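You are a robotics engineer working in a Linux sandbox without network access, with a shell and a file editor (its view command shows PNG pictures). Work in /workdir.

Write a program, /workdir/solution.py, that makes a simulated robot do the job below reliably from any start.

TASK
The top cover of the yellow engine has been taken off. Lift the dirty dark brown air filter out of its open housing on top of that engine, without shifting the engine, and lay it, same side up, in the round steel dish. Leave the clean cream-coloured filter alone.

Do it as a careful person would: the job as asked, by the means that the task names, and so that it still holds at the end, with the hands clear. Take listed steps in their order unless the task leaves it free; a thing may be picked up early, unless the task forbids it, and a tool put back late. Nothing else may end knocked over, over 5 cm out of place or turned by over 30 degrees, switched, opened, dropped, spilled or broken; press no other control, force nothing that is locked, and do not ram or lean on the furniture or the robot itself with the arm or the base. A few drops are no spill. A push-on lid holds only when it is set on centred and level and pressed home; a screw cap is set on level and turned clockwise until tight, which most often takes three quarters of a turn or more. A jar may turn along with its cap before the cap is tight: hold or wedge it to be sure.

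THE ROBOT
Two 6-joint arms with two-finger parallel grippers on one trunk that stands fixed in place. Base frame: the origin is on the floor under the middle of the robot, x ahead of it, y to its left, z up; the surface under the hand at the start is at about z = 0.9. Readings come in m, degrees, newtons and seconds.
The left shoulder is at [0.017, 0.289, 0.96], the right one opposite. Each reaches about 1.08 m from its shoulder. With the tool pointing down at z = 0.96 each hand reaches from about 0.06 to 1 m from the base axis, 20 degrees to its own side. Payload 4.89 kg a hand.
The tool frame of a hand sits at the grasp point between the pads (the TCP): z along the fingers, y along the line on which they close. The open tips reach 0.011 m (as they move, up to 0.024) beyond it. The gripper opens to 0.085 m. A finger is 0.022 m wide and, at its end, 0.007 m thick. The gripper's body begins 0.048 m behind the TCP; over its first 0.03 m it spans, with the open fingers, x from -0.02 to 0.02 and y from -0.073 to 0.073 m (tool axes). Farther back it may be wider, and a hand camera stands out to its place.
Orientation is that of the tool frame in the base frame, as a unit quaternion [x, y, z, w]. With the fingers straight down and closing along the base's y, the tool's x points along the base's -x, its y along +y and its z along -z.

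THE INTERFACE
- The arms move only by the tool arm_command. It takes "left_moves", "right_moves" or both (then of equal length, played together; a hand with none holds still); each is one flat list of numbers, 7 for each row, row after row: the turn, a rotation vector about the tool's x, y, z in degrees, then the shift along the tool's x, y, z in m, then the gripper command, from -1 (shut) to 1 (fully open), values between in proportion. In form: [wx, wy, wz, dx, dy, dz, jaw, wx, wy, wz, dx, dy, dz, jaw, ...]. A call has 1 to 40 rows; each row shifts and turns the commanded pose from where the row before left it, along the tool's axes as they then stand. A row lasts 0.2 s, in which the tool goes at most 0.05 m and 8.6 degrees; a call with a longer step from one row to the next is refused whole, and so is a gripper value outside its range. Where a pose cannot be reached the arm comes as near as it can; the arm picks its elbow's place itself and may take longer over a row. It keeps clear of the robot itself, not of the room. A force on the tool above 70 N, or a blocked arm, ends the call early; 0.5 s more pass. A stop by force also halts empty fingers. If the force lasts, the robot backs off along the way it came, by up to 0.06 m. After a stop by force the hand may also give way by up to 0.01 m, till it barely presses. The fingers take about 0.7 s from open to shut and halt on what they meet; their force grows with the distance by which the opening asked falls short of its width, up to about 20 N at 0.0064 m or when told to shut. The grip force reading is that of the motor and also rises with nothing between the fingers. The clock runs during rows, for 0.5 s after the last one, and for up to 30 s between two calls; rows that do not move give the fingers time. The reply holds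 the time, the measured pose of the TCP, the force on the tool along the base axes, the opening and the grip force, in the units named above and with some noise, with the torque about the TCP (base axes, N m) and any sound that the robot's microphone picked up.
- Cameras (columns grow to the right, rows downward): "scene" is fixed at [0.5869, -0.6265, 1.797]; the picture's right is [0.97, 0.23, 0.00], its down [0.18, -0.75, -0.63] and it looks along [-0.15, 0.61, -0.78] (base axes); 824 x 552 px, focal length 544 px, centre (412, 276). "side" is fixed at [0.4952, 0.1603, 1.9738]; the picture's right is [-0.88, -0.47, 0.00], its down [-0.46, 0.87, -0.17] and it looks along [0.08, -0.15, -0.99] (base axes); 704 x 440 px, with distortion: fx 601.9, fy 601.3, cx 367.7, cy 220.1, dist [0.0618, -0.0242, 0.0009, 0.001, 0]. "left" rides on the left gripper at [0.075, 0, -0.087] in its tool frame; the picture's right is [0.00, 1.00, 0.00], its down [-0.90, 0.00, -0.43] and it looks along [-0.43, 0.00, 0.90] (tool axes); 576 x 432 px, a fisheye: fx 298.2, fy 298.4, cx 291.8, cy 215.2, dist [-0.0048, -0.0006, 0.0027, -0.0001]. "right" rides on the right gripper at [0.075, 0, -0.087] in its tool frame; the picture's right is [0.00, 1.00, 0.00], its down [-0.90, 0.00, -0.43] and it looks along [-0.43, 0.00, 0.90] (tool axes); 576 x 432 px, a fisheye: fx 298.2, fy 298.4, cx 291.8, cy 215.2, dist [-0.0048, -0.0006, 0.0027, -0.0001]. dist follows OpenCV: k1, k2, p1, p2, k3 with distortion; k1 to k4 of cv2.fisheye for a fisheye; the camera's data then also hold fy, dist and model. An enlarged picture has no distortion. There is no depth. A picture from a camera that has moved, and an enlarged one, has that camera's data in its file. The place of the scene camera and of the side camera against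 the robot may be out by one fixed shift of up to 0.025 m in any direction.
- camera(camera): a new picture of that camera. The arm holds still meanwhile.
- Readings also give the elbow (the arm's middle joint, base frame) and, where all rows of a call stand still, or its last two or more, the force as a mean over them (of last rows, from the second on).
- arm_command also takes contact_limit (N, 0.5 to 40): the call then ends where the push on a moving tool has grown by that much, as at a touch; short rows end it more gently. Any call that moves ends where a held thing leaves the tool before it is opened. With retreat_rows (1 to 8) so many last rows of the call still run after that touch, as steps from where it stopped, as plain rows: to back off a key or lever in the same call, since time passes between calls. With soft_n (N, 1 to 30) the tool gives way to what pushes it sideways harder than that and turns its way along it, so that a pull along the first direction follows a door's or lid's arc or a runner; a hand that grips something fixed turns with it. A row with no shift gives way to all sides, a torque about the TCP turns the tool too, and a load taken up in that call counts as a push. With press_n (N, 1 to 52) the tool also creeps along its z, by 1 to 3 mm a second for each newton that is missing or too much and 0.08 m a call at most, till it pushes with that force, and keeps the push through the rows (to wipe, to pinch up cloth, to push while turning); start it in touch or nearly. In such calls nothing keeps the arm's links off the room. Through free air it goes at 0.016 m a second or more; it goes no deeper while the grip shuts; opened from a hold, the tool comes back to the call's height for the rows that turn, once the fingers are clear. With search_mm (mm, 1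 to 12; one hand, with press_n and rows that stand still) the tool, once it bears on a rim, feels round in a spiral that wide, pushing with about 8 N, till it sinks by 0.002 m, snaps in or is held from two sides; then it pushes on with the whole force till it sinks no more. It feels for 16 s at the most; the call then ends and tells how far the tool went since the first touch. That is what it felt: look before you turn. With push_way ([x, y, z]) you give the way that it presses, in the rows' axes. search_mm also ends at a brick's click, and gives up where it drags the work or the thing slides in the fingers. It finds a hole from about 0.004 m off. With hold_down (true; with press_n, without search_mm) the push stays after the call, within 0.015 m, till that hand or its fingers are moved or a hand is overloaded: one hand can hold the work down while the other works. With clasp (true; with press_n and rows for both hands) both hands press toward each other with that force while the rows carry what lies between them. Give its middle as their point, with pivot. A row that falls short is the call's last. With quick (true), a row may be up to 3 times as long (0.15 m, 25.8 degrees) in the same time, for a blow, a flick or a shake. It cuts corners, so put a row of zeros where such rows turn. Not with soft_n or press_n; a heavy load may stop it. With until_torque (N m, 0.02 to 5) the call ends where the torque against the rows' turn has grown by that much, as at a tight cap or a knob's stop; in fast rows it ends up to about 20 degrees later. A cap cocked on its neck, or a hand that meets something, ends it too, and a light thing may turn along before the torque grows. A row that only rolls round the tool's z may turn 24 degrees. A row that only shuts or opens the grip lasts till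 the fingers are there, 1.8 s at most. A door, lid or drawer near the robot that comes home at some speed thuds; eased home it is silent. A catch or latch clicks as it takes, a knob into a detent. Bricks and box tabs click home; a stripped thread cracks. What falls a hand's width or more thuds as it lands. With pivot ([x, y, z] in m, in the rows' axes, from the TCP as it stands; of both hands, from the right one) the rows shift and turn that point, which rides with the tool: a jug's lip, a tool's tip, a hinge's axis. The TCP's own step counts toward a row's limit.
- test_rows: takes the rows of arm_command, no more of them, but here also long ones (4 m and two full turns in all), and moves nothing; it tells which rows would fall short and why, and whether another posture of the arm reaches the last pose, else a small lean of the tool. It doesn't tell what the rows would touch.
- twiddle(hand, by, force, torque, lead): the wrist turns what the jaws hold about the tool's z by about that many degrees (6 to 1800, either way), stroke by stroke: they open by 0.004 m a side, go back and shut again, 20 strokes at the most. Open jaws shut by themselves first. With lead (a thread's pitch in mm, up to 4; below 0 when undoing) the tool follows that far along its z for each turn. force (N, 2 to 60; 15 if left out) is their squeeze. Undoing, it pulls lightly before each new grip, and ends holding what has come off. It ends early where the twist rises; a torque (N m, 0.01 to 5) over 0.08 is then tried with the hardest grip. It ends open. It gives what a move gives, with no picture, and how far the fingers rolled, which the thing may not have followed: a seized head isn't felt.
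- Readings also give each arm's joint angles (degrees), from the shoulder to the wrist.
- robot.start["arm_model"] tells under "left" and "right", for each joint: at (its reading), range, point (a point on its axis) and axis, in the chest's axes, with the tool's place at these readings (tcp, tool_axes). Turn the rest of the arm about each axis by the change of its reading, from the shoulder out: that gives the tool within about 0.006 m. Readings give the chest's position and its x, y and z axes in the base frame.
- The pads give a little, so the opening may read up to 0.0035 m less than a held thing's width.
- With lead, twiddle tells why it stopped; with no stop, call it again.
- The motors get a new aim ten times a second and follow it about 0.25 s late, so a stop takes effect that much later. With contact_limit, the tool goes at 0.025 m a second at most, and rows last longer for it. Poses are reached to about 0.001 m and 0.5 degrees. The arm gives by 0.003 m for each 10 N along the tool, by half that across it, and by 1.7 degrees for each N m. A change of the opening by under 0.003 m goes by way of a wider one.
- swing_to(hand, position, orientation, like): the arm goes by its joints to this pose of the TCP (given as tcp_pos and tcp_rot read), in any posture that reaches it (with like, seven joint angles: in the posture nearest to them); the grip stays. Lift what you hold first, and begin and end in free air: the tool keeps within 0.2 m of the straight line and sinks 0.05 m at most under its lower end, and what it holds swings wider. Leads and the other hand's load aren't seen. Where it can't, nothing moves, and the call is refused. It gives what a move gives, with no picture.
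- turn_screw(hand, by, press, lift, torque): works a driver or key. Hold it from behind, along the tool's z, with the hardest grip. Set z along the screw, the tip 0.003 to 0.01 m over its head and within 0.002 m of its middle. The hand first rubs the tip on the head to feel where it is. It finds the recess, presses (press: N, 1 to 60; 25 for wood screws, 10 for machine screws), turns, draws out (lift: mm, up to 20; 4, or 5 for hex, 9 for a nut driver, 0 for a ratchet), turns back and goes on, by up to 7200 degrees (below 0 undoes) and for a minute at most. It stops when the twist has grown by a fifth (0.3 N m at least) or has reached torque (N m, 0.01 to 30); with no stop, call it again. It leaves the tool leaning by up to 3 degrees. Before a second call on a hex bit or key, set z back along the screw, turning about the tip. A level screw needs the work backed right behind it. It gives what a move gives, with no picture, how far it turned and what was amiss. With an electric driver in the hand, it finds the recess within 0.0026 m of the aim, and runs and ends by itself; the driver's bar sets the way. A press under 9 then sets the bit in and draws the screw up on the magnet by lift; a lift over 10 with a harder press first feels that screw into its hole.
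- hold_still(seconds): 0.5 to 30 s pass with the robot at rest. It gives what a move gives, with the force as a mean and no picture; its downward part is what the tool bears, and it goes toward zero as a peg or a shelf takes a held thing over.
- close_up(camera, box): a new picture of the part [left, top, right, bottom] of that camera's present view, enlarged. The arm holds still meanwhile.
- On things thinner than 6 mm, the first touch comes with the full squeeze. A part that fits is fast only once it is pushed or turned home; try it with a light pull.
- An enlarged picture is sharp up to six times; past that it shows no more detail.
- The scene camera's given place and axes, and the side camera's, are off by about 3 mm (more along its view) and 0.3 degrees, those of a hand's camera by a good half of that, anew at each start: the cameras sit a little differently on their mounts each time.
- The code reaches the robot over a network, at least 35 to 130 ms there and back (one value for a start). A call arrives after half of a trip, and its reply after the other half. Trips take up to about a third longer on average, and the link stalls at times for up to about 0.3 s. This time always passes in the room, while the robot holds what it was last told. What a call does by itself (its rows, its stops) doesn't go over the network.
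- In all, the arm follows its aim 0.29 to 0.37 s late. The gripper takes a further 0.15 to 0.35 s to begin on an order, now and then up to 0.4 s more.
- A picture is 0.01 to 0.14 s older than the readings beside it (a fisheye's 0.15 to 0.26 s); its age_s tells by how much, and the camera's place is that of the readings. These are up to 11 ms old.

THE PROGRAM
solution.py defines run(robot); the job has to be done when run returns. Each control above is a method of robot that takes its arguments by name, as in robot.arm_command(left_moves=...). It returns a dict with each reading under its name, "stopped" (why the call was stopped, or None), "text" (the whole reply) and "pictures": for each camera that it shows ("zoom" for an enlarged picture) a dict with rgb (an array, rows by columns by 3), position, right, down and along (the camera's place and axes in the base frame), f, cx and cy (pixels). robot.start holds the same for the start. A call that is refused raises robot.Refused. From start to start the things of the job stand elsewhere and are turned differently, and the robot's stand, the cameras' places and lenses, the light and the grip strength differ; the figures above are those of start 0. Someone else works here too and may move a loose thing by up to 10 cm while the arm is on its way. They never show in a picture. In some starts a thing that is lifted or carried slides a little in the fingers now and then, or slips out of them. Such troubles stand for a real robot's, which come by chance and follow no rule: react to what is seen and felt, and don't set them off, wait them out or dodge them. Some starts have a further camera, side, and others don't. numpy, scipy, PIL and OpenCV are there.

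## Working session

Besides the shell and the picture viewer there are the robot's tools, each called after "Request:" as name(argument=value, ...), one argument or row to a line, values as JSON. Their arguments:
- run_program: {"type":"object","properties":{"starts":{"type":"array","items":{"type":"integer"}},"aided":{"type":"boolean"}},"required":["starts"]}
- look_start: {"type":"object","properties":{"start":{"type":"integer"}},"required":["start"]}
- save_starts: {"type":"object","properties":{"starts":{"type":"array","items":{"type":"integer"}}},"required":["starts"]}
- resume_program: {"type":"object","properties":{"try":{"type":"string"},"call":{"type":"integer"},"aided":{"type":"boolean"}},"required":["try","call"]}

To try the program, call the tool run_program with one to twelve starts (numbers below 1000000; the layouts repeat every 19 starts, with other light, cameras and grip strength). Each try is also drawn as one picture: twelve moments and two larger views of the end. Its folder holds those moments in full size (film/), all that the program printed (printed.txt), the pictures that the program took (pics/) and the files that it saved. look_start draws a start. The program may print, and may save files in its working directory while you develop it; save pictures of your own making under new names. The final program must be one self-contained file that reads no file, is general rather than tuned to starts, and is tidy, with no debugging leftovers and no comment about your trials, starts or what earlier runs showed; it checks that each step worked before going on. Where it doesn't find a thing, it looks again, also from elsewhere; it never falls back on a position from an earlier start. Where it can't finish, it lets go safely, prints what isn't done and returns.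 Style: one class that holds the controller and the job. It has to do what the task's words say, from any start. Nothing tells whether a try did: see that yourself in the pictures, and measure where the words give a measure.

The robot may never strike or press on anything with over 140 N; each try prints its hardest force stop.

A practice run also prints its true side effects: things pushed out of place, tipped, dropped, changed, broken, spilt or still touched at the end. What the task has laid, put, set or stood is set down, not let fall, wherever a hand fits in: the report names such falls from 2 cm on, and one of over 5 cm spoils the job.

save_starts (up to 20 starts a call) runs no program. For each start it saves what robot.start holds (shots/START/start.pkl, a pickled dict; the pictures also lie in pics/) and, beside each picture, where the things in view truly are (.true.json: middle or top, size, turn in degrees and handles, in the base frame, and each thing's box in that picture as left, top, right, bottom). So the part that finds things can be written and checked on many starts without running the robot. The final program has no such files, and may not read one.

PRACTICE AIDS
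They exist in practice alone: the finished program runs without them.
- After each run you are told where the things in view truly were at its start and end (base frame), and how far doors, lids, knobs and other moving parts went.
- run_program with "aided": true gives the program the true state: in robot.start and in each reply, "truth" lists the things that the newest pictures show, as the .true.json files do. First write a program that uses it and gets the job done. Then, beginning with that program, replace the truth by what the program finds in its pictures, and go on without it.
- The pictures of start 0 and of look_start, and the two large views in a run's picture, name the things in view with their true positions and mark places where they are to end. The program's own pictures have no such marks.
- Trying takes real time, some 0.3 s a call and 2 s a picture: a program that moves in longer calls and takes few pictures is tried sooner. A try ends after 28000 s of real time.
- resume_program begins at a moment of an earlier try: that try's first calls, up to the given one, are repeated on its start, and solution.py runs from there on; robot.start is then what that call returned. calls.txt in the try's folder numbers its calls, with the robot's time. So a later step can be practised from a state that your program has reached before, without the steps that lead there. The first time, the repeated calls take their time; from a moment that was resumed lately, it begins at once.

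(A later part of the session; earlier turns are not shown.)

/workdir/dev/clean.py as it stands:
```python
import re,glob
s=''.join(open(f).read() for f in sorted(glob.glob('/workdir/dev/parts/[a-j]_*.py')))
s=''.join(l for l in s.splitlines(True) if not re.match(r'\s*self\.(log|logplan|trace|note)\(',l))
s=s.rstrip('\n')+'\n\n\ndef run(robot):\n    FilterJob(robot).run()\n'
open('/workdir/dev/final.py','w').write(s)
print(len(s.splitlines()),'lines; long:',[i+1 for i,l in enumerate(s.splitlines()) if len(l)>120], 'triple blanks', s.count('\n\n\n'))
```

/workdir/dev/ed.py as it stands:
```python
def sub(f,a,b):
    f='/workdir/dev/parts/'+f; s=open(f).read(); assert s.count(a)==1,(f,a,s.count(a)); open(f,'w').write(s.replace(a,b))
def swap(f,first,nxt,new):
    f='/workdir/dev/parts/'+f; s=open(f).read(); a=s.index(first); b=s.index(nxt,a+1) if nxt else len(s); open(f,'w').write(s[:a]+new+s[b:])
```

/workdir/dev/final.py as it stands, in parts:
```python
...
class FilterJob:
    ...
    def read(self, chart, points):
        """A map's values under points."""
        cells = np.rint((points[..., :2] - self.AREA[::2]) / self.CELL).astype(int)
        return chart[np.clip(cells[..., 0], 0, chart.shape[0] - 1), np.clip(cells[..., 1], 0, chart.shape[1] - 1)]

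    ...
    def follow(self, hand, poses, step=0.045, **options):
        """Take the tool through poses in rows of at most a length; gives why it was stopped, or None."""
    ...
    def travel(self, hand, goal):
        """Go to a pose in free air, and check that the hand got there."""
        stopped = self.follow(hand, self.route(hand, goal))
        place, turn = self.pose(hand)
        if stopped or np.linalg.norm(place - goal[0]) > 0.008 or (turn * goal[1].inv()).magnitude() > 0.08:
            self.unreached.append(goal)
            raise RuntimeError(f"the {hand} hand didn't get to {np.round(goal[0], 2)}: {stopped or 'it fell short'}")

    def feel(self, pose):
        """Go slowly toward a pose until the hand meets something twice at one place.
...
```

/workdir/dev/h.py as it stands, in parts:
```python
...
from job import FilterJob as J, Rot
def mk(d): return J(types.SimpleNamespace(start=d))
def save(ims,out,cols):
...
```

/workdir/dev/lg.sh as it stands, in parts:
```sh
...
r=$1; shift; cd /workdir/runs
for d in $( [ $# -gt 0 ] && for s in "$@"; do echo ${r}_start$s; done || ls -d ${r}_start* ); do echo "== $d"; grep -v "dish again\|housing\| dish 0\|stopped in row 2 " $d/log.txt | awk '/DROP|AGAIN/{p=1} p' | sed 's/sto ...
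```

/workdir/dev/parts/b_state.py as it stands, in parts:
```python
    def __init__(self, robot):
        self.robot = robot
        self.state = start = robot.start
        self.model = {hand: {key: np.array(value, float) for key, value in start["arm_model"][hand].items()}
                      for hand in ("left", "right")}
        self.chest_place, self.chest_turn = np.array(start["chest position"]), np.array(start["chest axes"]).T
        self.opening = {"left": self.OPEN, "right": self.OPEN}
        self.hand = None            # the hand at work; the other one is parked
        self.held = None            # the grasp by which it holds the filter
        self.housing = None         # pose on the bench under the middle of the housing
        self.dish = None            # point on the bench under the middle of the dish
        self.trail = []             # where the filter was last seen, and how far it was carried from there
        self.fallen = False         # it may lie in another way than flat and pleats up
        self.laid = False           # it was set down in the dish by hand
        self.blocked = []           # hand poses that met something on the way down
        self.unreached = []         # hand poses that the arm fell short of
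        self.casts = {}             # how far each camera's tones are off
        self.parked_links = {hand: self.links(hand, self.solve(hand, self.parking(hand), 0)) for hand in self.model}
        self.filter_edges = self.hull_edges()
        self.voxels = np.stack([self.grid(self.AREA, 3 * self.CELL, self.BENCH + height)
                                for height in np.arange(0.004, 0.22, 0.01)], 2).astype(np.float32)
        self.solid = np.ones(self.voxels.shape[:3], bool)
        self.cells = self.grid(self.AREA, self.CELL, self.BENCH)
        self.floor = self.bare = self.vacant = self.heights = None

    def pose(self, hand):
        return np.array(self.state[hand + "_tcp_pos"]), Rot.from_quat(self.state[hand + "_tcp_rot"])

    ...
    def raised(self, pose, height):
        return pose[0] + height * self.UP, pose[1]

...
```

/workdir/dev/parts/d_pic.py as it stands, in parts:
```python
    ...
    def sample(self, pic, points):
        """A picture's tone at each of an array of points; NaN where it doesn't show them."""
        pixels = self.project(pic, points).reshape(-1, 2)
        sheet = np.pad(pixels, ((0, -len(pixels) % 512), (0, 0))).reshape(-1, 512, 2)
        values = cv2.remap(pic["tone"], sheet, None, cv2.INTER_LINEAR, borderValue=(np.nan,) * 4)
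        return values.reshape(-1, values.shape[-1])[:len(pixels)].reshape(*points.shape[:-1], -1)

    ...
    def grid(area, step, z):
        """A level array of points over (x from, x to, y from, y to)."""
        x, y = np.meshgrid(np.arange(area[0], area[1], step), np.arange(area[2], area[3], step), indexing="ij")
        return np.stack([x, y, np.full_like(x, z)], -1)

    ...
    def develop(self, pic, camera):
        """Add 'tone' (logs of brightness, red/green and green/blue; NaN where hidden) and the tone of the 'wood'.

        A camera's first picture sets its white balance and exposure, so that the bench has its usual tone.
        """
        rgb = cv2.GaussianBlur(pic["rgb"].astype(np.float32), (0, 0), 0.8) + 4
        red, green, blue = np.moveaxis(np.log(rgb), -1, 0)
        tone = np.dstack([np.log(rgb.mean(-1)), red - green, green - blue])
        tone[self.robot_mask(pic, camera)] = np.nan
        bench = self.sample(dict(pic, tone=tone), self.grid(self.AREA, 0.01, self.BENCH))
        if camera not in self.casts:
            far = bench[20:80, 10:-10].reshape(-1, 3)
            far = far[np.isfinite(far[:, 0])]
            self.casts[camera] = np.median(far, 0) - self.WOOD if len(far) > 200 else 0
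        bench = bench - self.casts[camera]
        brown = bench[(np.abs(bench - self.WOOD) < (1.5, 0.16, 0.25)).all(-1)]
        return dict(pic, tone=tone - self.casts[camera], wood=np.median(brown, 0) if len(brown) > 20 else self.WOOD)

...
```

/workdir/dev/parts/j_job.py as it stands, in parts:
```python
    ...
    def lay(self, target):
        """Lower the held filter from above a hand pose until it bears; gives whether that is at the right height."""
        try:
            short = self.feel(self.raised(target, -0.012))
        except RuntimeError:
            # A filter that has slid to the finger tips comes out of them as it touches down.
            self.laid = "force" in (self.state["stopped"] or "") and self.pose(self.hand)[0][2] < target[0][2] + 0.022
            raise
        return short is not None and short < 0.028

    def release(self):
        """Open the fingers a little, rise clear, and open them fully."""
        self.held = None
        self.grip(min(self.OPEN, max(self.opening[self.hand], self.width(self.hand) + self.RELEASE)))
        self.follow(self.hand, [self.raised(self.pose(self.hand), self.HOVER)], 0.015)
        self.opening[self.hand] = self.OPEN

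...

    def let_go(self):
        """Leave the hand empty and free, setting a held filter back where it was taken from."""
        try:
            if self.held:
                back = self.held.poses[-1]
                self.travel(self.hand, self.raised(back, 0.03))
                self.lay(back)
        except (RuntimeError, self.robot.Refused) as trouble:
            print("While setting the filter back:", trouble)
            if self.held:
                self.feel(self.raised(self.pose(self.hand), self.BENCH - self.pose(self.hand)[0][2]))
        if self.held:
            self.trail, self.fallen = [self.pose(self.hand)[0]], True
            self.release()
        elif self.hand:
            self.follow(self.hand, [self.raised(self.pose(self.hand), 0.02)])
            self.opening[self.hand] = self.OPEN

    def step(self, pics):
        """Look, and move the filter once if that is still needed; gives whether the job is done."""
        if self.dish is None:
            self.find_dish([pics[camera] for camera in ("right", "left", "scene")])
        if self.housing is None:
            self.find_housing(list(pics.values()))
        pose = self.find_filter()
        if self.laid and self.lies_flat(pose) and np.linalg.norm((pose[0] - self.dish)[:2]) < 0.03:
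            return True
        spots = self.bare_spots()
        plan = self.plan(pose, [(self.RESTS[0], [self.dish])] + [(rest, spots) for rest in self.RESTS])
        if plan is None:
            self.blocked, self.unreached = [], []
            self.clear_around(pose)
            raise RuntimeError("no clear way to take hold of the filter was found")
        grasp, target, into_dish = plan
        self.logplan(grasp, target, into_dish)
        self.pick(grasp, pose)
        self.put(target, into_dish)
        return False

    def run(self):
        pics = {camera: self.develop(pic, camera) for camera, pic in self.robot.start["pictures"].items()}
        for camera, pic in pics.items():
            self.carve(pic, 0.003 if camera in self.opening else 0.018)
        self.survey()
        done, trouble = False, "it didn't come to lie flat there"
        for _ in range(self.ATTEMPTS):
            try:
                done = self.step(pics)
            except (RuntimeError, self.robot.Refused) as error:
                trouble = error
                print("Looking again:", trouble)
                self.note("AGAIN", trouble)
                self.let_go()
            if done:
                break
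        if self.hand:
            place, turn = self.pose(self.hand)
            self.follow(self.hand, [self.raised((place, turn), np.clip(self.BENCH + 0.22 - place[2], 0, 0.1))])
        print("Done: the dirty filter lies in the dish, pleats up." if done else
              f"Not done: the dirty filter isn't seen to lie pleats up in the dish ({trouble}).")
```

```bash
cd /workdir/dev; cp job.py ../solution.py; for s in 41 1073 1019; do echo == $s; cut -c1-150 ../runs/023_start$s/log.txt | sed 's/stopped in row//; s/the force on the t[ol]*//; s/  */ /g'; done
```

```text
== 41
0.0 dish 0.56 [0.3299 0.0037 0.9 ] 
0.0 TRUE [0.707, 0.19, 1.081] -90.0 0
9.5 housing 0.96 [0.7136 0.1947 0.9 ] [90. 0. 0.]
9.5 flat 0.68 pl 0.40 dk -1.78 [0.707 0.19 1.081] [89. 0. 0.]
9.5 plan right w 0.064 open 0.085 n 1 [0.6963 0.1902 1.0994] [ -0. -30. -44.] -> [ 0.321 -0.002 0.942] [ 15. -26. -28.] dish
18.8 TRUE [0.708, 0.191, 1.081] -90.0 0
23.2 DROP at row 9 of 17
27.7 AGAIN the filter slipped out of the fingers
27.7 TRUE [0.46, 0.066, 0.91] -74.0 0
53.9 any 0.68 pl 0.56 dk -1.28 [0.4602 0.0654 0.909 ] [107. -1. 1.]
53.9 settle 0.66 [0.4598 0.0653 0.91 ] [107. 0. 0.]
53.9 plan right w 0.064 open 0.085 n 1 [0.4598 0.0653 0.9253] [ -0. -0. -34.] -> [0.33 0.004 0.939] [ 0. -0. -27.] dish
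66.7 TRUE [0.461, 0.064, 0.91] -73.0 0
68.2 TRUE [0.461, 0.065, 0.91] -73.0 0
73.6 dish again 0.79 [0.331 0.002 0.9 ] 
76.4 stop 9 (right hand): [0.3312, 0.0032, 0.9557] [0.3, -0.8, 6.5] 0.0446
77.1 stop 1 (right hand): [0.3315, 0.0032, 0.9578] [-0.1, -0.4, 3.8] 0.0002
77.1 AGAIN the filter slipped out of the fingers
77.1 TRUE [0.33, 0.005, 0.924] -60.0 0
78.1 stop 1 (right hand): the held thing left [0.3316, 0.0032, 0.9686] [-0.1, -0.1, 0.2] 0.0002
79.8 dish again 0.67 [0.3329 0.0018 0.9 ] 
88.9 any 0.49 pl 0.35 dk -1.25 [0.3283 0.002 0.921 ] [-60. -1. 31.]
88.9 plan right w 0.064 open 0.085 n 1 [0.3268 0.0015 0.9362] [ 2. -6. -28.] -> [0.339 0.005 0.938] [-12. 22. -27.] dish
103.4 TRUE [0.331, 0.004, 0.924] -59.0 0
104.8 TRUE [0.331, 0.004, 0.924] -60.0 0
109.8 dish again 0.74 [0.3298 0.0014 0.9 ] 
112.9 stop 9 (right hand): [0.3386, 0.0055, 0.9489] [0.4, 0.6, 0.2] 0.0642
113.9 stop 2 (right hand): [0.3386, 0.0056, 0.9486] [-0.8, -0.1, 0.9] 0.0642
113.9 TRUE [0.334, 0.003, 0.924] -61.0 0
118.7 dish again 0.69 [0.3331 0.0018 0.9 ] 
118.7 flat 0.59 pl 0.36 dk -1.33 [0.3336 0.0014 0.924 ] [120. 0. 0.]
== 1073
0.0 dish 0.74 [ 0.4354 -0.0905 0.9 ] 
0.0 TRUE [0.757, 0.14, 1.081] -90.0 0
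10.1 housing 0.73 [0.7555 0.1534 0.9 ] [90. 0. 0.]
10.1 flat 0.74 pl 0.50 dk -2.01 [0.7576 0.1424 1.081 ] [89. 0. 0.]
10.1 plan right w 0.064 open 0.085 n 1 [0.747 0.1425 1.0994] [ -0. -30. -40.] -> [ 0.425 -0.092 0.942] [ 5. -30. -32.] dish
20.1 TRUE [0.758, 0.142, 1.081] -90.0 0
24.6 DROP at row 7 of 16
28.8 AGAIN the filter slipped out of the fingers
28.8 TRUE [0.58, 0.014, 0.91] -90.0 0
53.5 any 0.84 pl 0.57 dk -1.30 [0.5793 0.0135 0.9117] [-89. 1. -1.]
53.5 settle 0.77 [0.5797 0.0135 0.91 ] [-89. 0. 0.]
53.5 plan right w 0.064 open 0.085 n 1 [0.5797 0.0135 0.9253] [ -0. -0. -39.] -> [ 0.435 -0.09 0.939] [ -0. 0. -31.] dish
76.2 dish again 0.82 [ 0.4305 -0.0909 0.9 ] 
79.7 stop 12 (right hand): [0.4369, -0.091, 0.9389] [0.2, 0.2, 1.2] 0.064
80.7 stop 2 (right hand): [0.4365, -0.0913, 0.9389] [0.3, -1.4, 0.2] 0.064
80.7 TRUE [0.438, -0.091, 0.924] -80.0 0
86.3 dish again 0.82 [ 0.4363 -0.0894 0.9 ] 
86.3 flat 0.76 pl 0.43 dk -1.39 [ 0.4376 -0.0923 0.924 ] [100. 0. 0.]
== 1019
0.0 dish 0.74 [ 0.3268 -0.1024 0.9 ] 
0.0 TRUE [0.707, 0.19, 1.081] -90.0 0
10.3 housing 1.02 [0.7058 0.1965 0.9 ] [90. 0. 0.]
10.3 flat 0.77 pl 0.41 dk -1.73 [0.7055 0.1896 1.081 ] [89. 0. 0.]
10.3 plan right w 0.064 open 0.085 n 1 [0.6948 0.1897 1.0994] [ -0. -30. -45.] -> [ 0.316 -0.104 0.942] [ 5. -30. -41.] dish
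10.3 TRUE [0.72, 0.147, 1.081] -87.0 0
19.8 TRUE [0.724, 0.162, 1.081] -87.0 0
21.2 TRUE [0.724, 0.161, 1.081] -87.0 0
22.9 AGAIN the fingers didn't shut on the filter's sides
37.0 any 0.70 pl 0.48 dk -1.27 [0.7255 0.1603 1.079 ] [-88. -0. -1.]
37.0 settle 0.68 [0.7248 0.1602 1.081 ] [-88. 0. 0.]
37.0 plan right w 0.064 open 0.085 n 1 [0.7196 0.16 1.0954] [ 1. -20. -39.] -> [ 0.322 -0.103 0.938] [ 3. -20. -40.] dish
47.6 TRUE [0.724, 0.161, 1.081] -88.0 0
52.3 DROP at row 15 of 20
58.2 AGAIN the filter slipped out of the fingers
58.2 TRUE [0.447, -0.063, 0.91] -94.0 180
72.8 dish again 0.61 [ 0.3306 -0.102 0.9 ] 
86.3 any 0.63 pl nan dk -0.58 [ 0.4474 -0.0644 0.9055] [ -94. 3. -180.]
86.3 settle 0.44 [ 0.445 -0.0645 0.91 ] [ -95. 0. -180.]
86.3 plan right w 0.064 open 0.085 n 1 [ 0.4645 -0.0666 0.9253] [ 5. 41. -44.] -> [0.474 0.056 0.943] [ 19. -33. -19.] rest 101
109.5 TRUE [0.446, -0.066, 0.91] -95.0 180
121.5 stop 12 (right hand): [0.4752, 0.0574, 0.9431] [-1.3, -0.3, 0.0] 0.0702
122.6 stop 3 (right hand): [0.4748, 0.0563, 0.9432] [0.1, -0.7, 1.4] 0.0702
122.6 TRUE [0.486, 0.062, 0.923] -63.0 101
138.8 any 0.52 pl nan dk -1.02 [0.484 0.0556 0.9186] [-63. 0. -86.]
138.8 settle 0.52 [0.4864 0.0616 0.9226] [ -63. 0. -101.]
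138.8 plan right w 0.064 open 0.085 n 3 [0.4883 0.0748 0.9358] [-13. 27. -22.] -> [0.477 0.062 0.928] [ 9. -48. -39.] rest 0
153.0 TRUE [0.485, 0.064, 0.923] -63.0 101
154.2 TRUE [0.485, 0.065, 0.923] -63.0 101
155.3 TRUE [0.481, 0.072, 0.923] -64.0 101
167.2 stop 12 (right hand): [0.4761, 0.0609, 0.9285] [0.6, 0.3, 1.3] 0.07
168.4 stop 3 (right hand): [0.4761, 0.0612, 0.9267] [0.8, 0.8, -1.0] 0.07
169.7 stop 3 (right hand): [0.4759, 0.0618, 0.9253] [-0.6, 0.1, 0.1] 0.07
169.7 TRUE [0.485, 0.063, 0.91] -80.0 0
187.0 any 0.79 pl 0.58 dk -1.48 [0.4849 0.0618 0.907 ] [-80. 1. 2.]
187.0 settle 0.71 [0.4839 0.0622 0.91 ] [-80. 0. 0.]
187.0 plan right w 0.064 open 0.085 n 1 [0.4839 0.0622 0.9253] [ -0. -0. -39.] -> [ 0.331 -0.102 0.939] [ 0. -0. -40.] dish
206.6 dish again 0.81 [ 0.327 -0.1023 0.9 ] 
210.1 stop 12 (right hand): [0.3307, -0.1011, 0.9409] [0.5, -0.5, 1.8] 0.0641
211.2 stop 2 (right hand): [0.3305, -0.1012, 0.9409] [0.5, -0.1, 1.1] 0.0641
211.2 TRUE [0.331, -0.101, 0.924] -80.0 0
214.1 dish again 0.84 [ 0.3271 -0.1027 0.9 ] 
214.1 flat 0.51 pl 0.43 dk -1.20 [ 0.3349 -0.1032 0.924 ] [100. 0. 0.]
```

```bash
cd /workdir/dev; python3 - <<'E'
from ed import *
sub('j_job.py','''target[0][2] + 0.022
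            raise''','''target[0][2] + 0.022
            self.fallen = not self.laid
            raise''')
swap('j_job.py','    def let_go(','    def step(','''    def let_go(self):
        """Leave the hand empty and free; a held filter is set back where it was taken from, or else straight down."""
        for set_back in (True, False):
            if not self.held:
                break
            try:
                if set_back:
                    back = self.held.poses[-1]
                    self.travel(self.hand, self.raised(back, 0.03))
                    self.lay(back)
                else:
                    place, turn = self.pose(self.hand)
                    self.feel((np.append(place[:2], self.BENCH), turn))
                self.trail, self.fallen = [self.pose(self.hand)[0]], True
                return self.release()
            except self.troubles as trouble:
                print("While setting the filter down:", trouble)
        if self.hand:
            self.follow(self.hand, [self.raised(self.pose(self.hand), 0.02)])
            self.opening[self.hand] = self.OPEN

''')
sub('j_job.py','except (RuntimeError, self.robot.Refused) as error:','except self.troubles as error:')
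sub('b_state.py','''        self.robot = robot
''','''        self.robot = robot
        self.troubles = (RuntimeError, ValueError, robot.Refused)
''')
sub('d_pic.py','''        bench = self.sample(dict(pic, tone=tone), self.grid(self.AREA, 0.01, self.BENCH))
        if camera not in self.casts:
            far = bench[20:80, 10:-10].reshape(-1, 3)
            far = far[np.isfinite(far[:, 0])]
            self.casts[camera] = np.median(far, 0) - self.WOOD if len(far) > 200 else 0
''','''        points = self.grid(self.AREA, 0.01, self.BENCH)
        bench = self.sample(dict(pic, tone=tone), points)
        if camera not in self.casts:
            middle = bench[np.isfinite(bench[..., 0]) & (np.abs(points[..., :2] - (0.65, 0)) < (0.3, 0.5)).all(-1)]
            self.casts[camera] = np.median(middle, 0) - self.WOOD if len(middle) > 200 else 0
''')
E
sed -i 's/SimpleNamespace(start=d))/SimpleNamespace(start=d,Refused=OSError))/' h.py; sh build.sh; python3 clean.py; cp final.py ../solution.py; grep -n "open(\|pickle\|self.log\|self.note\|trace\|truth" ../solution.py; python3 - <<'E'
import ast,re
src=open('/workdir/solution.py').read(); t=ast.parse(src)
cls=[n for n in t.body if isinstance(n,ast.ClassDef)][0]
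names=[f.name for f in cls.body if isinstance(f,ast.FunctionDef)]+[x.id for n in cls.body if isinstance(n,ast.Assign) for x in ast.walk(n.targets[0]) if isinstance(x,ast.Name)]
print('unused:',[n for n in names if not re.search(r'self\.'+n+r'\b',src)])
used=set(re.findall(r'self\.(\w+)',src)); setattrs={x.attr for x in ast.walk(t) if isinstance(x,ast.Attribute) and isinstance(x.ctx,ast.Store)}
print('undefined:',used-set(names)-setattrs)
for f in cls.body:
    if isinstance(f,ast.FunctionDef):
        st={x.id for x in ast.walk(f) if isinstance(x,ast.Name) and isinstance(x.ctx,ast.Store)}; ld={x.id for x in ast.walk(f) if isinstance(x,ast.Name) and isinstance(x.ctx,ast.Load)}
        if st-ld-{'_'}: print(f.name,st-ld)
E
grep -n "#" ../solution.py | cut -c1-130 | tail -32; tail -30 ../solution.py
```

```text
1068 lines; long: [] triple blanks 2
unused: ['__init__', 'run']
undefined: set()
20:    # The things. Heights are above the bench; pairs are half length and half width.
28:    # The filter's own axes: x along its length, z from its black frame toward its pleats.
35:    # The ways in which it can lie: pleats up, on either long edge, pleats down.
38:    # The tone of the bench's wood, as develop gives it.
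41:    # Least scores at which a fit is believed.
44:    # The hand: its full opening, how much it opens to let go, and in the tool frame its camera
45:    # and a line of sight from there that passes clear of the fingers.
63:        self.hand = None            # the hand at work; the other one is parked
64:        self.held = None            # the grasp by which it holds the filter
65:        self.housing = None         # pose on the bench under the middle of the housing
66:        self.dish = None            # point on the bench under the middle of the dish
67:        self.trail = []             # where the filter was last seen, and how far it was carried from there
68:        self.fallen = False         # it may lie in another way than flat and pleats up
69:        self.laid = False           # it was set down in the dish by hand
70:        self.blocked = []           # hand poses that met something on the way down
71:        self.unreached = []         # hand poses that the arm fell short of
72:        self.casts = {}             # how far each camera's tones are off
105:    # ------------------------------------------------------------------ shape and reach of the robot
192:    # ------------------------------------------------------------------ pictures
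320:    # ------------------------------------------------------------------ finding the housing and the dish
390:    # ------------------------------------------------------------------ finding the filter
535:    # ------------------------------------------------------------------ what stands on the bench
569:            # Where no line of sight ends on wood, as between the dish and the bench's edge, slivers stay standing.
638:    # ------------------------------------------------------------------ planning
708:            # What the hand's lean can't make up is left to the filter, which rocks flat once it is let go.
765:    # ------------------------------------------------------------------ moving
865:    # ------------------------------------------------------------------ the job
976:            # A filter that has slid to the finger tips comes out of them as it touches down.
            raise RuntimeError("no clear way to take hold of the filter was found")
        grasp, target, into_dish = plan
        self.pick(grasp, pose)
        self.put(target, into_dish)
        return False

    def run(self):
        pics = {camera: self.develop(pic, camera) for camera, pic in self.robot.start["pictures"].items()}
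        for camera, pic in pics.items():
            self.carve(pic, 0.003 if camera in self.opening else 0.018)
        self.survey()
        done, trouble = False, "it didn't come to lie flat there"
        for _ in range(self.ATTEMPTS):
            try:
                done = self.step(pics)
            except self.troubles as error:
                trouble = error
                print("Looking again:", trouble)
                self.let_go()
            if done:
                break
        if self.hand:
            place, turn = self.pose(self.hand)
            self.follow(self.hand, [self.raised((place, turn), np.clip(self.BENCH + 0.22 - place[2], 0, 0.1))])
        print("Done: the dirty filter lies in the dish, pleats up." if done else
              f"Not done: the dirty filter isn't seen to lie pleats up in the dish ({trouble}).")


def run(robot):
    FilterJob(robot).run()
```

Request:
run_program(
  starts=[300,301,302,303,304,305,306,307,308,309,310,311],
)

```text
start 300: the program ran to its end; ended at 86 s after 48 calls; force stops 0; side effects: none; picture: runs/024_start300/film.png
truly, at the start (base frame, m): dirty air filter middle [0.807, 0.19, 1.081], turned -90.0 degrees; steel parts dish middle [0.509, -0.168, 0.921], turned -167.0 degrees
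truly, at the end (base frame, m): dirty air filter middle [0.507, -0.169, 0.924], turned -120.0 degrees; steel parts dish middle [0.509, -0.168, 0.921], turned -167.0 degrees; nylon door glide middle [0.68, -0.135, 0.916], turned -90.0 degrees; large flat screwdriver middle [0.747, -0.202, 0.914], turned -86.0 degrees; bent rail middle [0.663, -0.38, 0.91], turned to 18.0 degrees (shut -30.0, open 28.0); pinched door track middle [0.665, -0.38, 0.908], turned -90.0 degrees; clean air filter middle [0.86, -0.12, 0.91], turned -85.0 degrees; air filter cover middle [0.47, -0.55, 0.927], turned -90.0 degrees; hammer middle [0.8, -0.499, 0.916], turned 82.0 degrees; new spark plug middle [0.893, -0.3, 0.91], turned -90.0 degrees
truly, parts that move: flywheel turns from 0 (shut) to 360 (open) degrees: -0 at the start, -0 to -0 on the way, 0 at the end; spray button slides from 0 (shut) to 3 (open) mm: -0 at the start, -0 to -0 on the way, -0 at the end; bent rail turns from -30 (shut) to 28 (open) degrees: 18 at the start, 18 to 18 on the way, 18 at the end
Looking again: the filter isn't where it was
Looking again: the filter slipped out of the fingers
Done: the dirty filter lies in the dish, pleats up.

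start 301: the program ran to its end; ended at 40 s after 23 calls; force stops 0; side effects: none; picture: runs/024_start301/film.png
truly, at the start (base frame, m): dirty air filter middle [0.757, 0.24, 1.081], turned -90.0 degrees; steel parts dish middle [0.454, -0.248, 0.921], turned 165.0 degrees; spray button middle [0.551, 0.317, 1.102], slid to -0.0 (shut 0.0, open 0.003); penetrating oil spray middle [0.551, 0.317, 0.998], turned -28.0 degrees; small washer middle [0.712, 0.431, 1.09], turned -90.0 degrees; steel shim plate middle [0.711, 0.429, 1.087], turned -90.0 degrees; small washer middle [0.715, 0.452, 1.09], turned -90.0 degrees; yellow two-stroke engine middle [0.758, 0.286, 0.999], turned -90.0 degrees; bent rail middle [0.613, -0.33, 0.91], turned to 18.0 degrees (shut -30.0, open 28.0); nylon door glide middle [0.63, -0.085, 0.916], turned -90.0 degrees; pinched door track middle [0.615, -0.33, 0.908], turned -90.0 degrees; timber block middle [0.769, 0.39, 0.954], turned -90.0 degrees; flywheel middle [0.831, 0.22, 0.98], turned to -0.0 degrees (shut 0.0, open 360.0); air filter cover middle [0.42, -0.5, 0.927], turned -90.0 degrees; large flat screwdriver middle [0.697, -0.153, 0.914], turned -86.0 degrees
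truly, at the end (base frame, m): dirty air filter middle [0.454, -0.25, 0.924], turned -140.0 degrees; steel parts dish middle [0.454, -0.248, 0.921], turned 165.0 degrees; bent rail middle [0.613, -0.33, 0.91], turned to 18.0 degrees (shut -30.0, open 28.0); pinched door track middle [0.615, -0.33, 0.908], turned -90.0 degrees; air filter cover middle [0.42, -0.5, 0.927], turned -90.0 degrees; nylon door glide middle [0.63, -0.085, 0.916], turned -90.0 degrees; large flat screwdriver middle [0.697, -0.153, 0.914], turned -86.0 degrees; hammer middle [0.75, -0.449, 0.916], turned 82.0 degrees; bent rail middle [0.594, -0.71, 0.91], turned to -16.0 degrees (shut -30.0, open 28.0); spread door track middle [0.6, -0.71, 0.908], turned -90.0 degrees; new spark plug middle [0.843, -0.25, 0.91], turned -90.0 degrees
truly, parts that move: spray button slides from 0 (shut) to 3 (open) mm: -0 at the start, -0 to -0 on the way, -0 at the end; bent rail turns from -30 (shut) to 28 (open) degrees: 18 at the start, -16 to 18 on the way, -16 at the end; flywheel turns from 0 (shut) to 360 (open) degrees: -0 at the start, -0 to -0 on the way, -0 at the end; bent rail turns from -30 (shut) to 28 (open) degrees: 18 at the start, 18 to 18 on the way, 18 at the end; bent rail turns from -30 (shut) to 28 (open) degrees: -16 at the start, -16 to -16 on the way, -16 at the end
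Done: the dirty filter lies in the dish, pleats up.

start 302: the program ran to its end; ended at 51 s after 32 calls; force stops 0; side effects: none; picture: runs/024_start302/film.png
truly, at the start (base frame, m): dirty air filter middle [0.757, 0.14, 1.081], turned -90.0 degrees; steel parts dish middle [0.386, -0.188, 0.921], turned -45.0 degrees; nylon door glide middle [0.63, -0.185, 0.916], turned -90.0 degrees; brass slug middle [0.569, 0.493, 0.914], turned -106.0 degrees; large flat screwdriver middle [0.697, -0.252, 0.914], turned -86.0 degrees; flange nut middle [0.601, 0.64, 0.905], turned -90.0 degrees; bent rail middle [0.613, -0.43, 0.91], turned to 18.0 degrees (shut -30.0, open 28.0); flange nut middle [0.632, 0.655, 0.905], turned -65.0 degrees
truly, at the end (base frame, m): dirty air filter middle [0.382, -0.191, 0.924], turned -140.0 degrees; steel parts dish middle [0.386, -0.188, 0.921], turned -45.0 degrees; nylon door glide middle [0.63, -0.185, 0.916], turned -90.0 degrees; large flat screwdriver middle [0.697, -0.252, 0.914], turned -86.0 degrees; bent rail middle [0.613, -0.43, 0.91], turned to 18.0 degrees (shut -30.0, open 28.0); pinched door track middle [0.615, -0.43, 0.908], turned -90.0 degrees; air filter cover middle [0.42, -0.6, 0.927], turned -90.0 degrees; bent rail middle [0.594, -0.81, 0.91], turned to -16.0 degrees (shut -30.0, open 28.0); spray button middle [0.551, 0.217, 1.102], slid to -0.0 (shut 0.0, open 0.003); spread door track middle [0.6, -0.81, 0.908], turned -90.0 degrees
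truly, parts that move: bent rail turns from -30 (shut) to 28 (open) degrees: 18 at the start, -16 to 18 on the way, -16 at the end; flywheel turns from 0 (shut) to 360 (open) degrees: -0 at the start, -0 to -0 on the way, -0 at the end; spray button slides from 0 (shut) to 3 (open) mm: -0 at the start, -0 to -0 on the way, -0 at the end; bent rail turns from -30 (shut) to 28 (open) degrees: 18 at the start, 18 to 18 on the way, 18 at the end; bent rail turns from -30 (shut) to 28 (open) degrees: -16 at the start, -16 to -16 on the way, -16 at the end
Looking again: the filter isn't where it was
Done: the dirty filter lies in the dish, pleats up.

start 303: the program ran to its end; ended at 40 s after 22 calls; force stops 0; side effects: none; picture: runs/024_start303/film.png
truly, at the start (base frame, m): dirty air filter middle [0.807, 0.19, 1.081], turned -90.0 degrees; steel parts dish middle [0.438, -0.114, 0.921], turned -120.0 degrees; spray button middle [0.601, 0.267, 1.102], slid to -0.0 (shut 0.0, open 0.003); penetrating oil spray middle [0.601, 0.267, 0.998], turned -28.0 degrees
truly, at the end (base frame, m): dirty air filter middle [0.438, -0.112, 0.924], turned -140.0 degrees; steel parts dish middle [0.438, -0.114, 0.921], turned -120.0 degrees; nylon door glide middle [0.68, -0.135, 0.916], turned -90.0 degrees; large flat screwdriver middle [0.747, -0.202, 0.914], turned -86.0 degrees; bent rail middle [0.663, -0.38, 0.91], turned to 18.0 degrees (shut -30.0, open 28.0); pinched door track middle [0.665, -0.38, 0.908], turned -90.0 degrees; air filter cover middle [0.47, -0.55, 0.927], turned -90.0 degrees; spray button middle [0.601, 0.267, 1.102], slid to -0.0 (shut 0.0, open 0.003); penetrating oil spray middle [0.601, 0.267, 0.998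], turned -28.0 degrees
truly, parts that move: spray button slides from 0 (shut) to 3 (open) mm: -0 at the start, -0 to -0 on the way, -0 at the end; flywheel turns from 0 (shut) to 360 (open) degrees: -0 at the start, -0 to -0 on the way, -0 at the end; bent rail turns from -30 (shut) to 28 (open) degrees: 18 at the start, 18 to 18 on the way, 18 at the end
Done: the dirty filter lies in the dish, pleats up.

start 304: the program ran to its end; ended at 41 s after 23 calls; force stops 0; side effects: none; picture: runs/024_start304/film.png
truly, at the start (base frame, m): dirty air filter middle [0.707, 0.19, 1.081], turned -90.0 degrees; steel parts dish middle [0.448, -0.296, 0.921], turned 82.0 degrees; spray button middle [0.501, 0.267, 1.102], slid to -0.0 (shut 0.0, open 0.003); penetrating oil spray middle [0.501, 0.267, 0.998], turned -28.0 degrees; small washer middle [0.662, 0.381, 1.09], turned -90.0 degrees; steel shim plate middle [0.661, 0.379, 1.087], turned -90.0 degrees
truly, at the end (base frame, m): dirty air filter middle [0.447, -0.297, 0.924], turned -140.0 degrees; steel parts dish middle [0.448, -0.296, 0.921], turned 82.0 degrees; bent rail middle [0.563, -0.38, 0.91], turned to 18.0 degrees (shut -30.0, open 28.0); pinched door track middle [0.565, -0.38, 0.908], turned -90.0 degrees; nylon door glide middle [0.58, -0.135, 0.916], turned -90.0 degrees; large flat screwdriver middle [0.647, -0.202, 0.914], turned -86.0 degrees; air filter cover middle [0.37, -0.55, 0.927], turned -90.0 degrees; hammer middle [0.7, -0.499, 0.916], turned 82.0 degrees; new spark plug middle [0.793, -0.3, 0.91], turned -90.0 degrees; clean air filter middle [0.76, -0.12, 0.91], turned -85.0 degrees; bent rail middle [0.544, -0.76, 0.91], turned to -16.0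 degrees (shut -30.0, open 28.0); spread door track middle [0.55, -0.76, 0.908], turned -90.0 degrees
truly, parts that move: spray button slides from 0 (shut) to 3 (open) mm: -0 at the start, -0 to -0 on the way, -0 at the end; bent rail turns from -30 (shut) to 28 (open) degrees: -16 at the start, -16 to 18 on the way, 18 at the end; flywheel turns from 0 (shut) to 360 (open) degrees: -0 at the start, -0 to -0 on the way, -0 at the end; bent rail turns from -30 (shut) to 28 (open) degrees: 18 at the start, 18 to 18 on the way, 18 at the end; bent rail turns from -30 (shut) to 28 (open) degrees: -16 at the start, -16 to -16 on the way, -16 at the end
Done: the dirty filter lies in the dish, pleats up.

start 305: the program ran to its end; ended at 36 s after 22 calls; force stops 0; side effects: none; picture: runs/024_start305/film.png
truly, at the start (base frame, m): dirty air filter middle [0.707, 0.19, 1.081], turned -90.0 degrees; steel parts dish middle [0.378, -0.064, 0.921], turned 161.0 degrees; spray button middle [0.501, 0.267, 1.102], slid to -0.0 (shut 0.0, open 0.003); penetrating oil spray middle [0.501, 0.267, 0.998], turned -28.0 degrees; small washer middle [0.662, 0.381, 1.09], turned -90.0 degrees; steel shim plate middle [0.661, 0.379, 1.087], turned -90.0 degrees; small washer middle [0.665, 0.402, 1.09], turned -90.0 degrees; nylon door glide middle [0.58, -0.135, 0.916], turned -90.0 degrees; yellow two-stroke engine middle [0.708, 0.236, 0.999], turned -90.0 degrees; large flat screwdriver middle [0.647, -0.203, 0.914], turned -86.0 degrees
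truly, at the end (base frame, m): dirty air filter middle [0.376, -0.064, 0.924], turned -140.0 degrees; steel parts dish middle [0.378, -0.064, 0.921], turned 161.0 degrees; nylon door glide middle [0.58, -0.135, 0.916], turned -90.0 degrees; large flat screwdriver middle [0.647, -0.203, 0.914], turned -86.0 degrees; spray button middle [0.501, 0.267, 1.102], slid to -0.0 (shut 0.0, open 0.003); penetrating oil spray middle [0.501, 0.267, 0.998], turned -28.0 degrees; air filter cover middle [0.37, -0.55, 0.927], turned -90.0 degrees; bent rail middle [0.544, -0.76, 0.91], turned to -16.0 degrees (shut -30.0, open 28.0); bent rail middle [0.563, -0.38, 0.91], turned to 18.0 degrees (shut -30.0, open 28.0); spread door track middle [0.55, -0.76, 0.908], turned -90.0 degrees; pinched door track middle [0.565, -0.38, 0.908], turned -90.0 degrees; clean air filter middle [0.76, -0.12, 0.91], turned -85.0 degrees; yellow two-stroke engine middle [0.708, 0.236, 0.999], turned -90.0 degrees
truly, parts that move: spray button slides from 0 (shut) to 3 (open) mm: -0 at the start, -0 to -0 on the way, -0 at the end; bent rail turns from -30 (shut) to 28 (open) degrees: -16 at the start, -16 to -16 on the way, -16 at the end; flywheel turns from 0 (shut) to 360 (open) degrees: -0 at the start, -0 to -0 on the way, 0 at the end; bent rail turns from -30 (shut) to 28 (open) degrees: 18 at the start, 18 to 18 on the way, 18 at the end; bent rail turns from -30 (shut) to 28 (open) degrees: -16 at the start, -16 to -16 on the way, -16 at the end
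Done: the dirty filter lies in the dish, pleats up.

start 306: the program ran to its end; ended at 38 s after 24 calls; force stops 0; side effects: none; picture: runs/024_start306/film.png
truly, at the start (base frame, m): dirty air filter middle [0.757, 0.19, 1.081], turned -90.0 degrees; steel parts dish middle [0.414, -0.046, 0.921], turned 94.0 degrees; spray button middle [0.551, 0.267, 1.102], slid to -0.0 (shut 0.0, open 0.003); penetrating oil spray middle [0.551, 0.267, 0.998], turned -28.0 degrees; small washer middle [0.712, 0.381, 1.09], turned -90.0 degrees; steel shim plate middle [0.711, 0.379, 1.087], turned -90.0 degrees; small washer middle [0.715, 0.402, 1.09], turned -90.0 degrees; yellow two-stroke engine middle [0.758, 0.236, 0.999], turned -90.0 degrees; timber block middle [0.769, 0.34, 0.954], turned -90.0 degrees; nylon door glide middle [0.63, -0.135, 0.916], turned -90.0 degrees; brass slug middle [0.569, 0.543, 0.914], turned -106.0 degrees; engine side cover middle [0.684, 0.511, 0.919], turned -15.0 degrees; flywheel middle [0.831, 0.17, 0.98], turned to -0.0 degrees (shut 0.0, open 360.0)
truly, at the end (base frame, m): dirty air filter middle [0.414, -0.042, 0.924], turned -140.0 degrees; steel parts dish middle [0.414, -0.046, 0.921], turned 94.0 degrees; nylon door glide middle [0.63, -0.135, 0.916], turned -90.0 degrees; spray button middle [0.551, 0.267, 1.102], slid to -0.0 (shut 0.0, open 0.003); large flat screwdriver middle [0.697, -0.203, 0.914], turned -86.0 degrees; penetrating oil spray middle [0.551, 0.267, 0.998], turned -28.0 degrees; air filter cover middle [0.42, -0.55, 0.927], turned -90.0 degrees; bent rail middle [0.594, -0.76, 0.91], turned to -16.0 degrees (shut -30.0, open 28.0); spread door track middle [0.6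, -0.76, 0.908], turned -90.0 degrees; bent rail middle [0.613, -0.38, 0.91], turned to 18.0 degrees (shut -30.0, open 28.0); yellow two-stroke engine middle [0.758, 0.236, 0.999], turned -90.0 degrees; pinched door track middle [0.615, -0.38, 0.908], turned -90.0 degrees; clean air filter middle [0.81, -0.12, 0.91], turned -85.0 degrees
truly, parts that move: spray button slides from 0 (shut) to 3 (open) mm: -0 at the start, -0 to -0 on the way, -0 at the end; flywheel turns from 0 (shut) to 360 (open) degrees: -0 at the start, -0 to -0 on the way, 0 at the end; bent rail turns from -30 (shut) to 28 (open) degrees: -16 at the start, -16 to -16 on the way, -16 at the end; bent rail turns from -30 (shut) to 28 (open) degrees: 18 at the start, 18 to 18 on the way, 18 at the end; bent rail turns from -30 (shut) to 28 (open) degrees: -16 at the start, -16 to -16 on the way, -16 at the end
Done: the dirty filter lies in the dish, pleats up.

start 307: the program ran to its end; ended at 40 s after 23 calls; force stops 0; side effects: none; picture: runs/024_start307/film.png
truly, at the start (base frame, m): dirty air filter middle [0.707, 0.19, 1.081], turned -90.0 degrees; steel parts dish middle [0.33, 0.003, 0.921], turned -61.0 degrees; spray button middle [0.501, 0.267, 1.102], slid to -0.0 (shut 0.0, open 0.003); penetrating oil spray middle [0.501, 0.267, 0.998], turned -28.0 degrees; small washer middle [0.662, 0.381, 1.09], turned -90.0 degrees; steel shim plate middle [0.661, 0.379, 1.087], turned -90.0 degrees; nylon door glide middle [0.58, -0.135, 0.916], turned -90.0 degrees; small washer middle [0.665, 0.402, 1.09], turned -90.0 degrees
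truly, at the end (base frame, m): dirty air filter middle [0.326, 0.005, 0.924], turned -140.0 degrees; steel parts dish middle [0.33, 0.003, 0.921], turned -60.0 degrees; spray button middle [0.501, 0.267, 1.102], slid to -0.0 (shut 0.0, open 0.003); penetrating oil spray middle [0.501, 0.267, 0.998], turned -28.0 degrees; nylon door glide middle [0.58, -0.135, 0.916], turned -90.0 degrees; large flat screwdriver middle [0.647, -0.202, 0.914], turned -86.0 degrees; air filter cover middle [0.37, -0.55, 0.927], turned -90.0 degrees; bent rail middle [0.544, -0.76, 0.91], turned to -16.0 degrees (shut -30.0, open 28.0); spread door track middle [0.55, -0.76, 0.908], turned -90.0 degrees; yellow two-stroke engine middle [0.708, 0.236, 0.999], turned -90.0 degrees
truly, parts that move: spray button slides from 0 (shut) to 3 (open) mm: -0 at the start, -0 to -0 on the way, -0 at the end; bent rail turns from -30 (shut) to 28 (open) degrees: -16 at the start, -16 to -16 on the way, -16 at the end; flywheel turns from 0 (shut) to 360 (open) degrees: -0 at the start, -0 to -0 on the way, 0 at the end; bent rail turns from -30 (shut) to 28 (open) degrees: -16 at the start, -16 to -16 on the way, -16 at the end; bent rail turns from -30 (shut) to 28 (open) degrees: 18 at the start, 18 to 18 on the way, 18 at the end
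Done: the dirty filter lies in the dish, pleats up.

start 308: the program ran to its end; ended at 41 s after 23 calls; force stops 0; side effects: none; picture: runs/024_start308/film.png
truly, at the start (base frame, m): dirty air filter middle [0.757, 0.19, 1.081], turned -90.0 degrees; steel parts dish middle [0.544, 0.044, 0.921], turned 51.0 degrees; spray button middle [0.551, 0.267, 1.102], slid to -0.0 (shut 0.0, open 0.003); penetrating oil spray middle [0.551, 0.267, 0.998], turned -28.0 degrees
truly, at the end (base frame, m): dirty air filter middle [0.543, 0.043, 0.924], turned -120.0 degrees; steel parts dish middle [0.544, 0.044, 0.921], turned 51.0 degrees; nylon door glide middle [0.63, -0.135, 0.916], turned -90.0 degrees; spray button middle [0.551, 0.267, 1.102], slid to -0.0 (shut 0.0, open 0.003); large flat screwdriver middle [0.697, -0.202, 0.914], turned -86.0 degrees; penetrating oil spray middle [0.551, 0.267, 0.998], turned -28.0 degrees; yellow two-stroke engine middle [0.758, 0.236, 0.999], turned -90.0 degrees; clean air filter middle [0.81, -0.12, 0.91], turned -85.0 degrees; flywheel middle [0.831, 0.17, 0.98], turned to 0.0 degrees (shut 0.0, open 360.0); bottle cap middle [0.94, -0.09, 1.085], turned -90.0 degrees; air filter cover middle [0.42, -0.55, 0.927], turned -90.0 degrees; small washer middle [0.712, 0.381, 1.09], turned -90.0 degrees; steel shim plate middle [0.711, 0.379, 1.087], turned -90.0 degrees; fuel mix bottle middle [0.94, -0.09, 0.995], turned -90.0 degrees; bent rail middle [0.594, -0.76, 0.91], turned to -16.0 degrees (shut -30.0, open 28.0); timber block middle [0.769, 0.34, 0.954], turned -90.0 degrees
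truly, parts that move: spray button slides from 0 (shut) to 3 (open) mm: -0 at the start, -0 to -0 on the way, -0 at the end; bent rail turns from -30 (shut) to 28 (open) degrees: -16 at the start, -16 to 18 on the way, -16 at the end; flywheel turns from 0 (shut) to 360 (open) degrees: -0 at the start, -0 to -0 on the way, 0 at the end
Done: the dirty filter lies in the dish, pleats up.

start 309: the program ran to its end; ended at 39 s after 22 calls; force stops 0; side effects: none; picture: runs/024_start309/film.png
truly, at the start (base frame, m): dirty air filter middle [0.757, 0.19, 1.081], turned -90.0 degrees; steel parts dish middle [0.381, -0.045, 0.921], turned -149.0 degrees; spray button middle [0.551, 0.267, 1.102], slid to -0.0 (shut 0.0, open 0.003); penetrating oil spray middle [0.551, 0.267, 0.998], turned -28.0 degrees; small washer middle [0.712, 0.381, 1.09], turned -90.0 degrees; steel shim plate middle [0.711, 0.379, 1.087], turned -90.0 degrees; small washer middle [0.715, 0.402, 1.09], turned -90.0 degrees
truly, at the end (base frame, m): dirty air filter middle [0.381, -0.048, 0.924], turned -140.0 degrees; steel parts dish middle [0.381, -0.045, 0.921], turned -149.0 degrees; nylon door glide middle [0.63, -0.135, 0.916], turned -90.0 degrees; large flat screwdriver middle [0.697, -0.202, 0.914], turned -86.0 degrees; spray button middle [0.551, 0.267, 1.102], slid to -0.0 (shut 0.0, open 0.003); penetrating oil spray middle [0.551, 0.267, 0.998], turned -28.0 degrees; air filter cover middle [0.42, -0.55, 0.927], turned -90.0 degrees; bent rail middle [0.594, -0.76, 0.91], turned to -16.0 degrees (shut -30.0, open 28.0); bent rail middle [0.613, -0.38, 0.91], turned to 18.0 degrees (shut -30.0, open 28.0); pinched door track middle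 [0.615, -0.38, 0.908], turned -90.0 degrees; spread door track middle [0.6, -0.76, 0.908], turned -90.0 degrees
truly, parts that move: spray button slides from 0 (shut) to 3 (open) mm: -0 at the start, -0 to -0 on the way, -0 at the end; bent rail turns from -30 (shut) to 28 (open) degrees: -16 at the start, -16 to -16 on the way, -16 at the end; flywheel turns from 0 (shut) to 360 (open) degrees: -0 at the start, -0 to -0 on the way, -0 at the end; bent rail turns from -30 (shut) to 28 (open) degrees: 18 at the start, 18 to 18 on the way, 18 at the end; bent rail turns from -30 (shut) to 28 (open) degrees: -16 at the start, -16 to -16 on the way, -16 at the end
Looking again: the filter slipped out of the fingers
Done: the dirty filter lies in the dish, pleats up.

start 310: the program ran to its end; ended at 39 s after 23 calls; force stops 0; side effects: none; picture: runs/024_start310/film.png
truly, at the start (base frame, m): dirty air filter middle [0.807, 0.19, 1.081], turned -90.0 degrees; steel parts dish middle [0.584, -0.01, 0.921], turned -158.0 degrees; spray button middle [0.601, 0.266, 1.102], slid to -0.0 (shut 0.0, open 0.003)
truly, at the end (base frame, m): dirty air filter middle [0.582, -0.014, 0.924], turned -120.0 degrees; steel parts dish middle [0.584, -0.01, 0.921], turned -158.0 degrees; nylon door glide middle [0.68, -0.135, 0.916], turned -90.0 degrees; large flat screwdriver middle [0.747, -0.203, 0.914], turned -86.0 degrees; spray button middle [0.601, 0.266, 1.102], slid to -0.0 (shut 0.0, open 0.003); clean air filter middle [0.86, -0.12, 0.91], turned -85.0 degrees; penetrating oil spray middle [0.601, 0.266, 0.998], turned -28.0 degrees; yellow two-stroke engine middle [0.808, 0.236, 0.999], turned -90.0 degrees; flywheel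 middle [0.881, 0.17, 0.98], turned to 0.0 degrees (shut 0.0, open 360.0); bent rail middle [0.663, -0.38, 0.91], turned to 18.0 degrees (shut -30.0, open 28.0); bottle cap middle [0.99, -0.09, 1.085], turned -90.0 degrees; pinched door track middle [0.665, -0.38, 0.908], turned -90.0 degrees; air filter cover middle [0.47, -0.55, 0.927], turned -90.0 degrees; fuel mix bottle middle [0.99, -0.09, 0.995], turned -90.0 degrees; new spark plug middle [0.893, -0.3, 0.91], turned -90.0 degrees; bent rail middle [0.644, -0.76, 0.91], turned to -16.0 degrees (shut -30.0, open 28.0)
truly, parts that move: spray button slides from 0 (shut) to 3 (open) mm: -0 at the start, -0 to -0 on the way, -0 at the end; bent rail turns from -30 (shut) to 28 (open) degrees: -16 at the start, -16 to 18 on the way, 18 at the end; flywheel turns from 0 (shut) to 360 (open) degrees: -0 at the start, -0 to -0 on the way, 0 at the end; bent rail turns from -30 (shut) to 28 (open) degrees: 18 at the start, 18 to 18 on the way, 18 at the end; bent rail turns from -30 (shut) to 28 (open) degrees: -16 at the start, -16 to -16 on the way, -16 at the end
Done: the dirty filter lies in the dish, pleats up.

start 311: the program ran to its end; ended at 40 s after 23 calls; force stops 0; side effects: none; picture: runs/024_start311/film.png
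truly, at the start (base frame, m): dirty air filter middle [0.807, 0.24, 1.081], turned -90.0 degrees; steel parts dish middle [0.495, -0.076, 0.921], turned 25.0 degrees; spray button middle [0.601, 0.316, 1.102], slid to -0.0 (shut 0.0, open 0.003); penetrating oil spray middle [0.601, 0.316, 0.998], turned -28.0 degrees; small washer middle [0.762, 0.431, 1.09], turned -90.0 degrees; steel shim plate middle [0.761, 0.429, 1.087], turned -90.0 degrees
truly, at the end (base frame, m): dirty air filter middle [0.494, -0.077, 0.924], turned -140.0 degrees; steel parts dish middle [0.495, -0.076, 0.921], turned 25.0 degrees; nylon door glide middle [0.68, -0.085, 0.916], turned -90.0 degrees; large flat screwdriver middle [0.747, -0.153, 0.914], turned -86.0 degrees; bent rail middle [0.663, -0.33, 0.91], turned to 18.0 degrees (shut -30.0, open 28.0); pinched door track middle [0.665, -0.33, 0.908], turned -90.0 degrees; clean air filter middle [0.86, -0.07, 0.91], turned -85.0 degrees; air filter cover middle [0.47, -0.5, 0.927], turned -90.0 degrees; spray button middle [0.601, 0.316, 1.102], slid to -0.0 (shut 0.0, open 0.003); hammer middle [0.8, -0.449, 0.916], turned 82.0 degrees; penetrating oil spray middle [0.601, 0.316, 0.998], turned -28.0 degrees; bent rail middle [0.644, -0.71, 0.91], turned to -16.0 degrees (shut -30.0, open 28.0); new spark plug middle [0.893, -0.25, 0.91], turned -90.0 degrees
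truly, parts that move: spray button slides from 0 (shut) to 3 (open) mm: -0 at the start, -0 to -0 on the way, -0 at the end; bent rail turns from -30 (shut) to 28 (open) degrees: -16 at the start, -16 to -16 on the way, -16 at the end; flywheel turns from 0 (shut) to 360 (open) degrees: -0 at the start, -0 to -0 on the way, 0 at the end; bent rail turns from -30 (shut) to 28 (open) degrees: 18 at the start, 18 to 18 on the way, 18 at the end; bent rail turns from -30 (shut) to 28 (open) degrees: -16 at the start, -16 to -16 on the way, -16 at the end
Done: the dirty filter lies in the dish, pleats up.
```

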